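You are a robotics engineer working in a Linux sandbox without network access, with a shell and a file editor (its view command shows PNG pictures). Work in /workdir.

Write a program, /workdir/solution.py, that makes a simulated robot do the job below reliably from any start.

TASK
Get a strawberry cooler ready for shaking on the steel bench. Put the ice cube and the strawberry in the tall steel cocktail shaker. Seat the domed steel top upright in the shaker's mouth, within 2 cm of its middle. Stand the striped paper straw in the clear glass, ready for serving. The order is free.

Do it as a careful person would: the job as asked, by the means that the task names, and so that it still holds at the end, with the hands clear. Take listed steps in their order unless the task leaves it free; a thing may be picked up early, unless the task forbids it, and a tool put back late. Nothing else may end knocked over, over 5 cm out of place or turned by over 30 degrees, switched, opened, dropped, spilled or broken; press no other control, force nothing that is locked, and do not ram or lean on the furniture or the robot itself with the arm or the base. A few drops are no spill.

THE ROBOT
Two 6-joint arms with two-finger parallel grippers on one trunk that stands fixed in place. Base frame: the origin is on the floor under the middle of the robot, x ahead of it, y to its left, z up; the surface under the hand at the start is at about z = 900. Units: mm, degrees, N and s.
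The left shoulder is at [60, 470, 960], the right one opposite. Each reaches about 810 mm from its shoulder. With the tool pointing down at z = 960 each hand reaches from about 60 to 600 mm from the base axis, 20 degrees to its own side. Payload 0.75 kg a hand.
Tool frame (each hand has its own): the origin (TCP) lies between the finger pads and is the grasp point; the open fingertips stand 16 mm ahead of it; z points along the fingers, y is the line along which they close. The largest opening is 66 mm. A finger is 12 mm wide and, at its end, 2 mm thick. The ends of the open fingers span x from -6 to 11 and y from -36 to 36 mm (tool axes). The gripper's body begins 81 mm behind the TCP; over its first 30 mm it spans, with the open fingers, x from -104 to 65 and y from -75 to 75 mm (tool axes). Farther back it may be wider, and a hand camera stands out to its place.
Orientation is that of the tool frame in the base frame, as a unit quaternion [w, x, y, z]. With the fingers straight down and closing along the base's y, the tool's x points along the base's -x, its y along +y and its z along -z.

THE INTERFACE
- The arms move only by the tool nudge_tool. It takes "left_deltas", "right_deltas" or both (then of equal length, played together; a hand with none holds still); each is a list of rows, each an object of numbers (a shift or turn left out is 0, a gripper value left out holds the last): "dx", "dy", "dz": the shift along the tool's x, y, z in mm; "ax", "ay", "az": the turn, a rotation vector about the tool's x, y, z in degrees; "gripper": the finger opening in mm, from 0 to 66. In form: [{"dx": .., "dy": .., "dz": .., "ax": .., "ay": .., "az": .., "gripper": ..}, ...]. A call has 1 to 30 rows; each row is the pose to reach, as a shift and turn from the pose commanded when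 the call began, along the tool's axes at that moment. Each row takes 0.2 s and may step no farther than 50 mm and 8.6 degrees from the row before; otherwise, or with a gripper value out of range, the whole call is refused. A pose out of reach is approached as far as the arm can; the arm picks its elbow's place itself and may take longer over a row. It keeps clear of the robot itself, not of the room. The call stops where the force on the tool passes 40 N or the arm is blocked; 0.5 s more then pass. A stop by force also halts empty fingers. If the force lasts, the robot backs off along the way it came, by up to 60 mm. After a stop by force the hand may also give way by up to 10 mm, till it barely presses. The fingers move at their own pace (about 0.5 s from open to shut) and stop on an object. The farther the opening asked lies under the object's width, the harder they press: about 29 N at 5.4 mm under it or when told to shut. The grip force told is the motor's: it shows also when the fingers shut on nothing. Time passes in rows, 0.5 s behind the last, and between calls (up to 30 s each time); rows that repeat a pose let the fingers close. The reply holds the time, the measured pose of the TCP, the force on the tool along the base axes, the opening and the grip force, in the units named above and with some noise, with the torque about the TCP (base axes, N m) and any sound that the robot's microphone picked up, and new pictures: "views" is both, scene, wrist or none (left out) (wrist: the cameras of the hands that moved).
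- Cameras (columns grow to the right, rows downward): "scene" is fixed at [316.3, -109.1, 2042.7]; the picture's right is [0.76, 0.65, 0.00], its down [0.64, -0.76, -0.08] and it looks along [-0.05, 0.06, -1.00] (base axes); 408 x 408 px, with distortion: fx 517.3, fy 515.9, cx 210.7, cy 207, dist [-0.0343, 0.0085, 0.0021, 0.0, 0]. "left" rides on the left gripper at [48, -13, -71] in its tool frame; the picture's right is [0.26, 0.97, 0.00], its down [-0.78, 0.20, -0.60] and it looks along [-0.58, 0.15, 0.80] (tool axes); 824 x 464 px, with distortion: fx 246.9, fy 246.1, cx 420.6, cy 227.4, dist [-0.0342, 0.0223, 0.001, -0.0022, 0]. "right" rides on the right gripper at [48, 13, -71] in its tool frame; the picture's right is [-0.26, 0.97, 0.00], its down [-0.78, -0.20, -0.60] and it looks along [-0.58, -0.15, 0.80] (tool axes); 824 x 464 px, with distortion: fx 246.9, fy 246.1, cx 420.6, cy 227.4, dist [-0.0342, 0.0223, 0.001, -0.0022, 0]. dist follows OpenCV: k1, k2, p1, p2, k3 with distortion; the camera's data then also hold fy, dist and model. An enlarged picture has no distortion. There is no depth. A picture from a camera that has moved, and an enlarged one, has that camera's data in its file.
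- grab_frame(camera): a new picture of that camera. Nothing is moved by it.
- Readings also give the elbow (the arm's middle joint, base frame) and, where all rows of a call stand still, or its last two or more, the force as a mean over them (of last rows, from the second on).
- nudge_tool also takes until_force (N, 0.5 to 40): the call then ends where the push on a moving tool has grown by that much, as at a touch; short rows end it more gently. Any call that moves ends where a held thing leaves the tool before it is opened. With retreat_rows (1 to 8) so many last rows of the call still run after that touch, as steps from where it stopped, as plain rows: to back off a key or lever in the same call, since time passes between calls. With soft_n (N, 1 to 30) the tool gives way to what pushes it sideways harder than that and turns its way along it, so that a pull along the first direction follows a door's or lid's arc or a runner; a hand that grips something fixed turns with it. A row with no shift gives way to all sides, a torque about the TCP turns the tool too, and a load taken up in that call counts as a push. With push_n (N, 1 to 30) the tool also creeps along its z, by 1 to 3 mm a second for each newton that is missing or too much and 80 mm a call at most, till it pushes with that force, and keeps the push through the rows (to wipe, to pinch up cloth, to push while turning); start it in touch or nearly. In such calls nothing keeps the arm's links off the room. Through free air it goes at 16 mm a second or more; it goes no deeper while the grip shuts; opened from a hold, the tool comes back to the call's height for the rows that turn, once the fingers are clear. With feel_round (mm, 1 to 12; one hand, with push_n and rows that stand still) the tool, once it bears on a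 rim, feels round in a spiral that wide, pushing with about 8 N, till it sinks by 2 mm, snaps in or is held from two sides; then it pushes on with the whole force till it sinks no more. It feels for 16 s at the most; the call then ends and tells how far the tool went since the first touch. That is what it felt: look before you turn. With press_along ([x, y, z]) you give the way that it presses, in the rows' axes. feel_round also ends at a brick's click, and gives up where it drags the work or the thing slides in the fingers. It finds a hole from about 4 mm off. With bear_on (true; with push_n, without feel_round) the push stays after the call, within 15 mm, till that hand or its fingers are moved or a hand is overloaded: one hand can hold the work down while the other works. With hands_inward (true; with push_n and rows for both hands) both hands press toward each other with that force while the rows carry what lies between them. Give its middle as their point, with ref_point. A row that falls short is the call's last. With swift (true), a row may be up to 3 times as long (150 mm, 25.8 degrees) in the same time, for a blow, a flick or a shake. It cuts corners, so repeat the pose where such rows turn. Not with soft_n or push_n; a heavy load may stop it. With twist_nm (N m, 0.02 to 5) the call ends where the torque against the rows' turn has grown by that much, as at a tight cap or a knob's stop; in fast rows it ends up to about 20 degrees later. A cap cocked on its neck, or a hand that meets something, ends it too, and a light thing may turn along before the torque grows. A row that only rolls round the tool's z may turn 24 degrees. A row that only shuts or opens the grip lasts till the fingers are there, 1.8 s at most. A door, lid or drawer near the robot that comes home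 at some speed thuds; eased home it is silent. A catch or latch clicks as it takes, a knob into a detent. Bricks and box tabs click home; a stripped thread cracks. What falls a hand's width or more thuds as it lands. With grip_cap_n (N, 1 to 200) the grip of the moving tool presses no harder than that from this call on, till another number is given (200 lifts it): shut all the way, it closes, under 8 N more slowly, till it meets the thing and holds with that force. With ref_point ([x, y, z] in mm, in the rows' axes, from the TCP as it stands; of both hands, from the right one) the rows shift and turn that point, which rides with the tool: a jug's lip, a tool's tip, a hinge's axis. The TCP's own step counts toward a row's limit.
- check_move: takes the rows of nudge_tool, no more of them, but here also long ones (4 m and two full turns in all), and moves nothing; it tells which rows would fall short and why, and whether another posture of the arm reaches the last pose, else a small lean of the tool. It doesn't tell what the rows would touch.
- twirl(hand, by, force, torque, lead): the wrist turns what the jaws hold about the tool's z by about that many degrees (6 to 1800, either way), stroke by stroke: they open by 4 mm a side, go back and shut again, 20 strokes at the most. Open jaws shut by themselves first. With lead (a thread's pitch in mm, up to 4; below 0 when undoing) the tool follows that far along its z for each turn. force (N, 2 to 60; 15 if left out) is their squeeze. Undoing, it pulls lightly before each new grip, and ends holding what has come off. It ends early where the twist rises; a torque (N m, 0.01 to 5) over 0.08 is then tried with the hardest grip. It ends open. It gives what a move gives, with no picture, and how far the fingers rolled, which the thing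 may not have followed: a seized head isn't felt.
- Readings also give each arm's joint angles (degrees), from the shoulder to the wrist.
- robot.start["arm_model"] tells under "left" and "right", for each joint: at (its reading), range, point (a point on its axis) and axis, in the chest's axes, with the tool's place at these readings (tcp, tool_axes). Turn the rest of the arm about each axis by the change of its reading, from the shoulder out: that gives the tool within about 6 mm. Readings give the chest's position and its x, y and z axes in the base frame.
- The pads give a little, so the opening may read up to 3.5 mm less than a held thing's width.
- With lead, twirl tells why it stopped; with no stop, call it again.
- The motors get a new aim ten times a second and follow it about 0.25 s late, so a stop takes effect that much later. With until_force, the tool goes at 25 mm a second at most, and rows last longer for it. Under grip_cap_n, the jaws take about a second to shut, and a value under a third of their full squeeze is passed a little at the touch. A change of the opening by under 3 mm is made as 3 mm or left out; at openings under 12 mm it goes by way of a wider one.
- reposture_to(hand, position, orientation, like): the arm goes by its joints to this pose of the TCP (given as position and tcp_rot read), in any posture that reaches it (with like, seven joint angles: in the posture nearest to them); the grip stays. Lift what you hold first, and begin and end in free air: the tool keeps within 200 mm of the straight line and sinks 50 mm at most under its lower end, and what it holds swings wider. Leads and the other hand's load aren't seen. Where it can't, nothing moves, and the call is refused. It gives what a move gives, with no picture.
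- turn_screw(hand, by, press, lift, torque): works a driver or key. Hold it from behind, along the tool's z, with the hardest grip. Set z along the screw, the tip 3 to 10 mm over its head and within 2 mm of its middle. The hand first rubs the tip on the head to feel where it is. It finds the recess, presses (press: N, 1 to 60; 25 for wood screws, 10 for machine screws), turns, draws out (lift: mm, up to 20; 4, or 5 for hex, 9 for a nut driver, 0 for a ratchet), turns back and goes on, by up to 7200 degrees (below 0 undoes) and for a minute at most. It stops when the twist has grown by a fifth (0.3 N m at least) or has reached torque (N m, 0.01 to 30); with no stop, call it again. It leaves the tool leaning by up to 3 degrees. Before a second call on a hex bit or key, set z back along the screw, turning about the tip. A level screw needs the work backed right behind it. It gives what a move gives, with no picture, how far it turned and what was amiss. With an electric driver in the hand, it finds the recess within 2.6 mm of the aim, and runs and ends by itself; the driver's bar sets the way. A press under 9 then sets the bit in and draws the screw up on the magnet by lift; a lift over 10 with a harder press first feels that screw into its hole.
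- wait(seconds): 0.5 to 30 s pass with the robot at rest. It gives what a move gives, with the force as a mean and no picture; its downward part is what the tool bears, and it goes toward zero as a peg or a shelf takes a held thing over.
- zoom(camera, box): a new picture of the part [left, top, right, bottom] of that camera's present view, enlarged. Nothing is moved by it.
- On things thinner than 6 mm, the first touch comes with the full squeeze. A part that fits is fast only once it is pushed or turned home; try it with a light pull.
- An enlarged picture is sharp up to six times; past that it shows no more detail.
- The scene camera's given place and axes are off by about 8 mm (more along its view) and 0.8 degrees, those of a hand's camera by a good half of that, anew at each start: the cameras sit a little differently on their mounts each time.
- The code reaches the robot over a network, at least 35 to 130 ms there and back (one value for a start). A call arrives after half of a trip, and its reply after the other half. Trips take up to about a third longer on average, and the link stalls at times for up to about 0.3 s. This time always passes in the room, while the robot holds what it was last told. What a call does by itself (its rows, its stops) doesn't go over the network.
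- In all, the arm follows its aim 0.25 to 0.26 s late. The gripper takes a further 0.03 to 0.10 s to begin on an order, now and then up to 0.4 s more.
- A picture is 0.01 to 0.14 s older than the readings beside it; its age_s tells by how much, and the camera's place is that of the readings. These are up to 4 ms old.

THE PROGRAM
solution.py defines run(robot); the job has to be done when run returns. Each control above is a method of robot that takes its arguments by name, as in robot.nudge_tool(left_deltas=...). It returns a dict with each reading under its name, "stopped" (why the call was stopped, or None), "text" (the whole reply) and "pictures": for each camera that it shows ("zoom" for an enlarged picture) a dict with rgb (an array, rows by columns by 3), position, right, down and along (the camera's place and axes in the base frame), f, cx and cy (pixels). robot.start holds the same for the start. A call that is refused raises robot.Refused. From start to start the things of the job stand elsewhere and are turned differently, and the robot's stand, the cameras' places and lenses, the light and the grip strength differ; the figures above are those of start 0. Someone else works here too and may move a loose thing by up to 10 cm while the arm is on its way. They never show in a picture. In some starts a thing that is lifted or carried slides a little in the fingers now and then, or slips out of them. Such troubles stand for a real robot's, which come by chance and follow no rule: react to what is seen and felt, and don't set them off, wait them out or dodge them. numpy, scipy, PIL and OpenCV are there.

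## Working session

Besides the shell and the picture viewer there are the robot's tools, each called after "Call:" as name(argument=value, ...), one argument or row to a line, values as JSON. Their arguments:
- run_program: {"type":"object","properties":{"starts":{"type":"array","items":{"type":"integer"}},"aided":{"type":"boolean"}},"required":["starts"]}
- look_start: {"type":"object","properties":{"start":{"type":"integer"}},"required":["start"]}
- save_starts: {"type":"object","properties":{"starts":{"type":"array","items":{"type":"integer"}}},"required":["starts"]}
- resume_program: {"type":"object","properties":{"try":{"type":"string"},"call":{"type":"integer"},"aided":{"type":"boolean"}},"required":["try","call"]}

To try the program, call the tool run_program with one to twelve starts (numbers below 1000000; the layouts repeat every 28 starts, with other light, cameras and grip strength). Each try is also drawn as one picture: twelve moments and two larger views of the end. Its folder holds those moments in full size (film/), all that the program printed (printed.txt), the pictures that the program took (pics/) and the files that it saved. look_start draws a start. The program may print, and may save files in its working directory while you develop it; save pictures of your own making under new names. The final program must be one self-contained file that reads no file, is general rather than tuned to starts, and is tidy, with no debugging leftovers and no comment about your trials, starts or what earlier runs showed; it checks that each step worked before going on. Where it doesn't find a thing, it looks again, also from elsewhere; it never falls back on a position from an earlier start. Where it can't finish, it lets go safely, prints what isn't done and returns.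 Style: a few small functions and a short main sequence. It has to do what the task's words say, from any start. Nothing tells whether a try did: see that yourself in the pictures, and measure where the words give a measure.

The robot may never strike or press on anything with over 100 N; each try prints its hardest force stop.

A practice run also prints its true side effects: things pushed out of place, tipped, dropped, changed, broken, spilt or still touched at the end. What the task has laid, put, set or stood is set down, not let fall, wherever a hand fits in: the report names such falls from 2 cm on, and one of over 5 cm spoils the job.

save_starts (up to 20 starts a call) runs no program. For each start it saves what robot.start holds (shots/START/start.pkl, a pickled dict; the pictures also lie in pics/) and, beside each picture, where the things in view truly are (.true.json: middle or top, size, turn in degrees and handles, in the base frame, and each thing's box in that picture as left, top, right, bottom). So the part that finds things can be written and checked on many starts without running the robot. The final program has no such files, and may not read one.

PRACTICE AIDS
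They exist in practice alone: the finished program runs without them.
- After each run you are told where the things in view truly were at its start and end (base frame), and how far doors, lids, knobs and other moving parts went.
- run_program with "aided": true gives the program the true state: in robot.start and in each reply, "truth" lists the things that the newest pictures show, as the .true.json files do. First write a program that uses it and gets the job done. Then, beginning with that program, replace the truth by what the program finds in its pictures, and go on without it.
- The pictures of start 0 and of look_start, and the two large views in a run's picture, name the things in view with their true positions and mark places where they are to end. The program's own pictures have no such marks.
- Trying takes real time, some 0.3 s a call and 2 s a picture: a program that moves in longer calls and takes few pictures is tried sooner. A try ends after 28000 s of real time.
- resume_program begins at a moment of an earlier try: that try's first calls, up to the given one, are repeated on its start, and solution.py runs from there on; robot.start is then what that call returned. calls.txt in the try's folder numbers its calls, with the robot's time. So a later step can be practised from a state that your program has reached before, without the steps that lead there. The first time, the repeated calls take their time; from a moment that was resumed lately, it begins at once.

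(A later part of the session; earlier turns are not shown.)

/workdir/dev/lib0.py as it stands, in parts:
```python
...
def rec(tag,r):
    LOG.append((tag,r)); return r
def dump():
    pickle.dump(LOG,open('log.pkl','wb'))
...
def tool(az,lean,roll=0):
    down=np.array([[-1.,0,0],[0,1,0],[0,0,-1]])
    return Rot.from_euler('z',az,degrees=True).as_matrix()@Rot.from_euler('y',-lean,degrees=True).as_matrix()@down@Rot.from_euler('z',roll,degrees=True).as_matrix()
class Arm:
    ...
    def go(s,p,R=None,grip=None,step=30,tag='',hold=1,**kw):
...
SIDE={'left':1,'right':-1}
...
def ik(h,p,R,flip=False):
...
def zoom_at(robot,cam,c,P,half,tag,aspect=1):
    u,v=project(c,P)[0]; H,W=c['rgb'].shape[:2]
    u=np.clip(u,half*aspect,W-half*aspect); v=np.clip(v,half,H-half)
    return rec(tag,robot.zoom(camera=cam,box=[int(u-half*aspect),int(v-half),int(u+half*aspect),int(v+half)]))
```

View /workdir/dev/a.png

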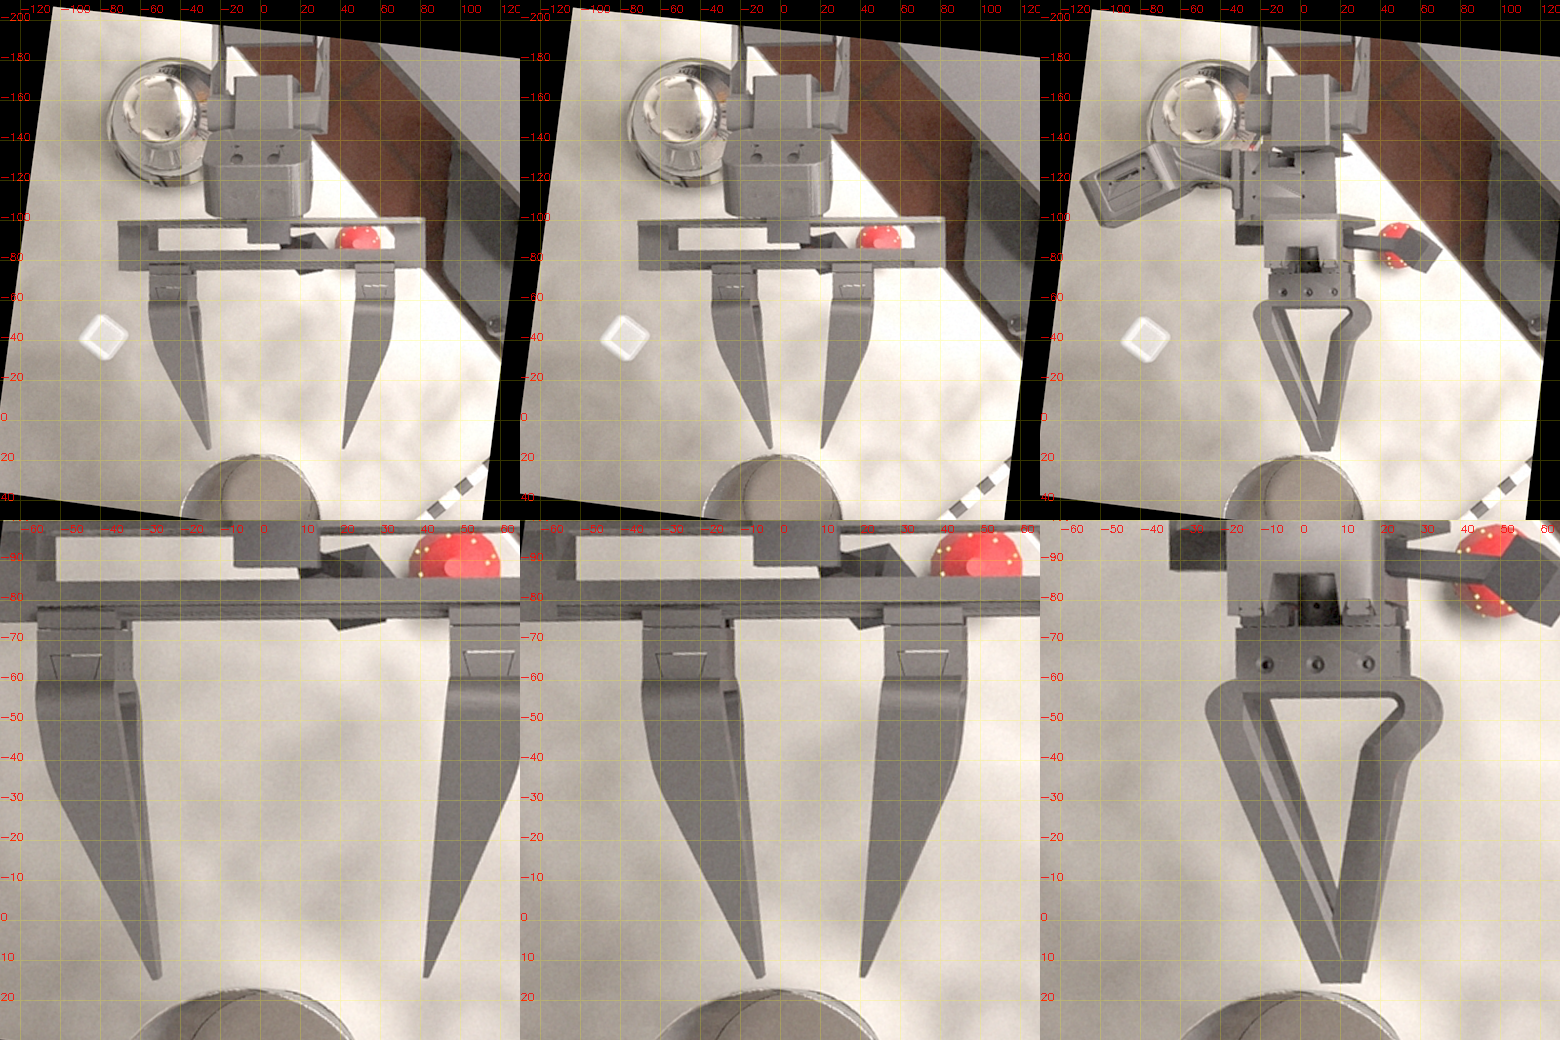

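View /workdir/dev/b.png

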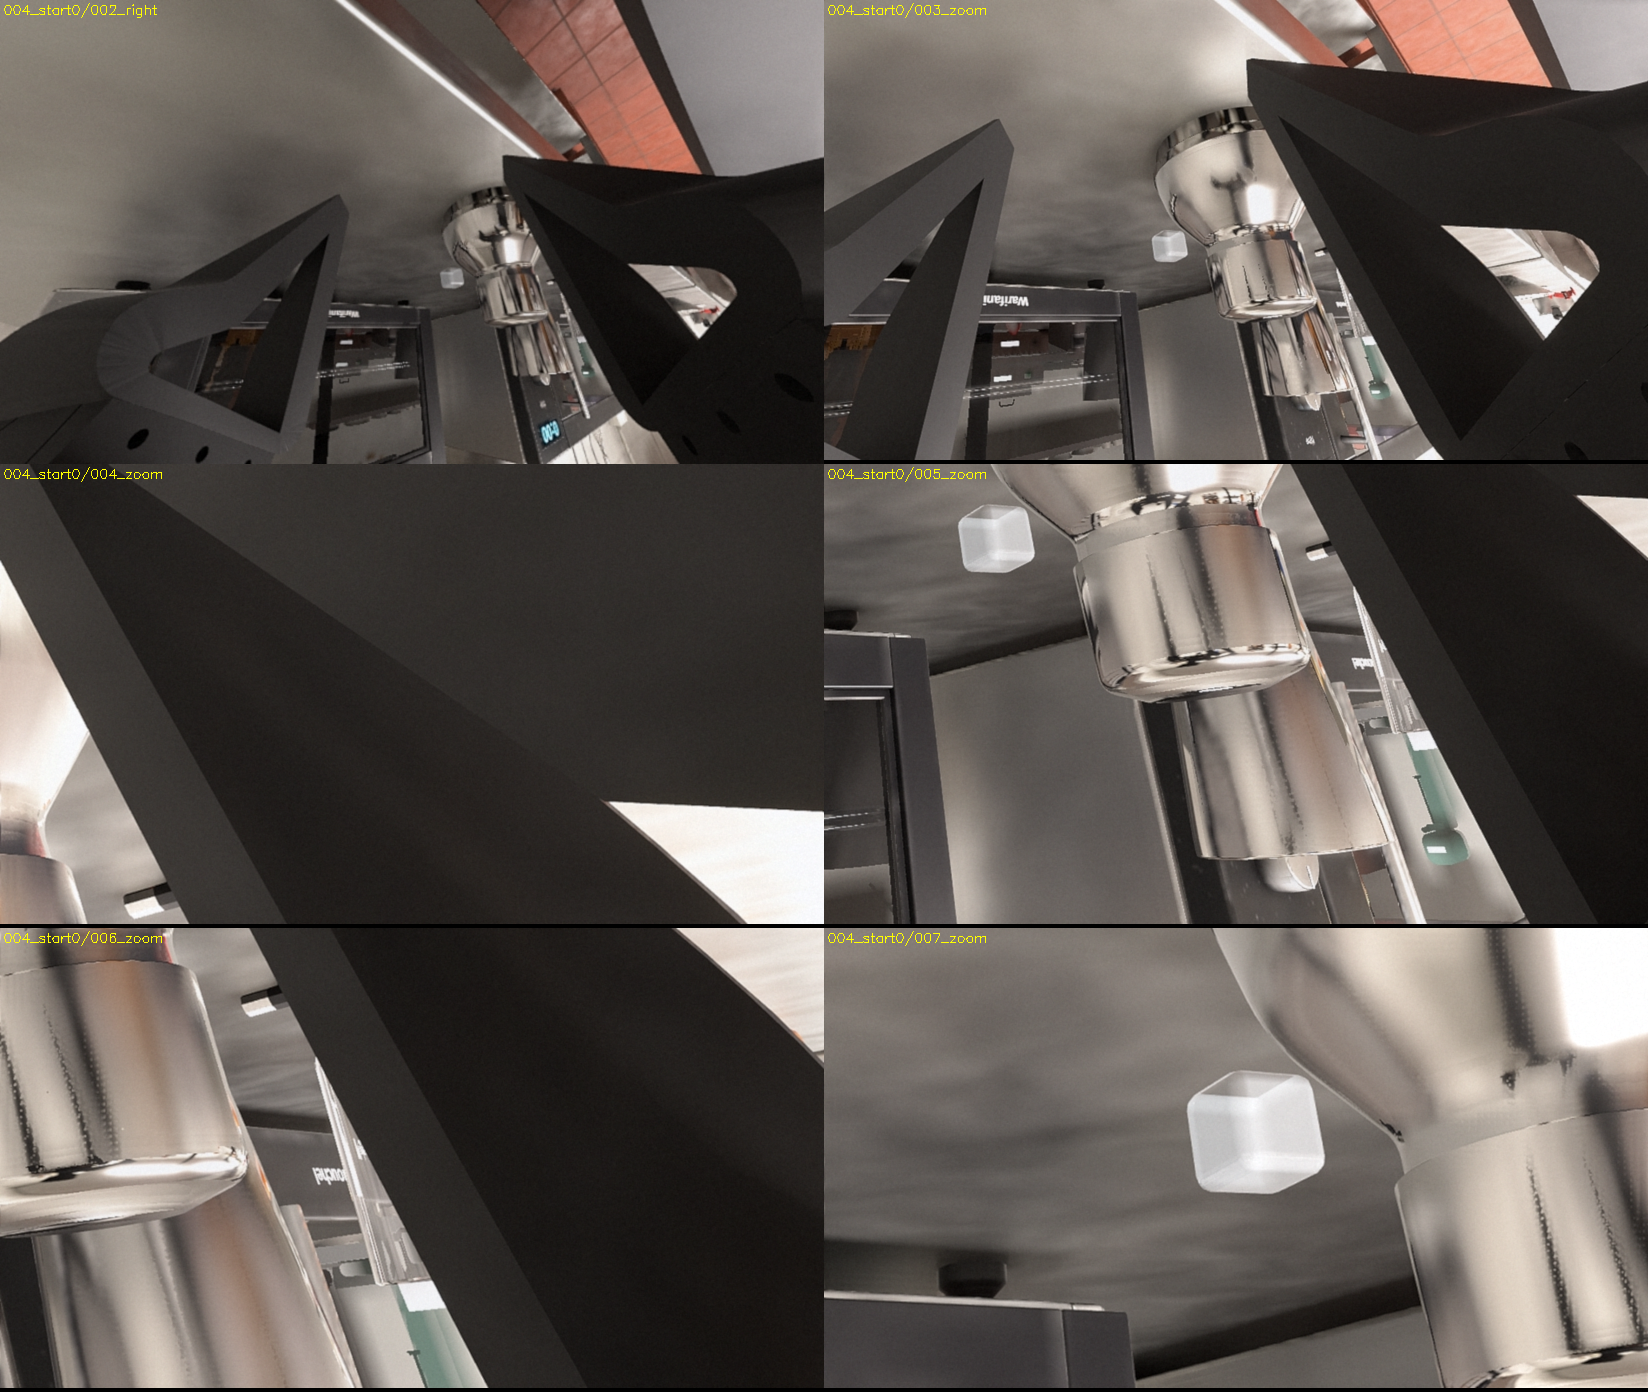

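```bash
cd /workdir; cat > dev/e3.py <<'E'
def run(robot):
    s=rec('start',robot.start)
    T={t['name']:t for t in s['truth'] if 'centre' in t}
    c=s['pictures']['scene']
    sx,sy,_=T['paper straw']['centre']
    if 'water glass' not in T: T['water glass']={'centre':[sx+90,sy+135,949]}
    for n in ['ice cube','cocktail shaker','hulled strawberry','shaker top','paper straw','water glass']:
        zoom_at(robot,'scene',c,T[n]['centre'],(130 if n=='paper straw' else 85)*c['f']/1100,'zoom '+n)
    rng=np.random.default_rng(int(sx*7+sy+1000))
    for h in ['right','left']:
        a=Arm(robot,h); sg=SIDE[h]; p0,R0=a.p,a.R
        a.go([300,sg*300,1190],tool(-sg*20,10),tag='x')
        k=0
        while k<11:
            p=np.array([sx+rng.uniform(-70,50),sy+(rng.uniform(-200,0) if h=='right' else rng.uniform(-20,120)),rng.uniform(1090,1190)])
            R=tool(-sg*rng.uniform(-25,70),rng.uniform(-12,22),rng.uniform(-15,15))
            q=ik(h,p,R)
            if q is None or q[3]<30 or not 30<q[5]<120: continue
            k+=1
            a.go(p,R,tag='view',views='wrist',hold=2)
        a.go([300,sg*300,1190],tool(-sg*20,10),tag='x')
        a.go([300,sg*470,1190],tool(0,0),tag='x')
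    dump()
E
cat dev/lib0.py dev/e3.py > solution.py
```

```text
(no output)
```

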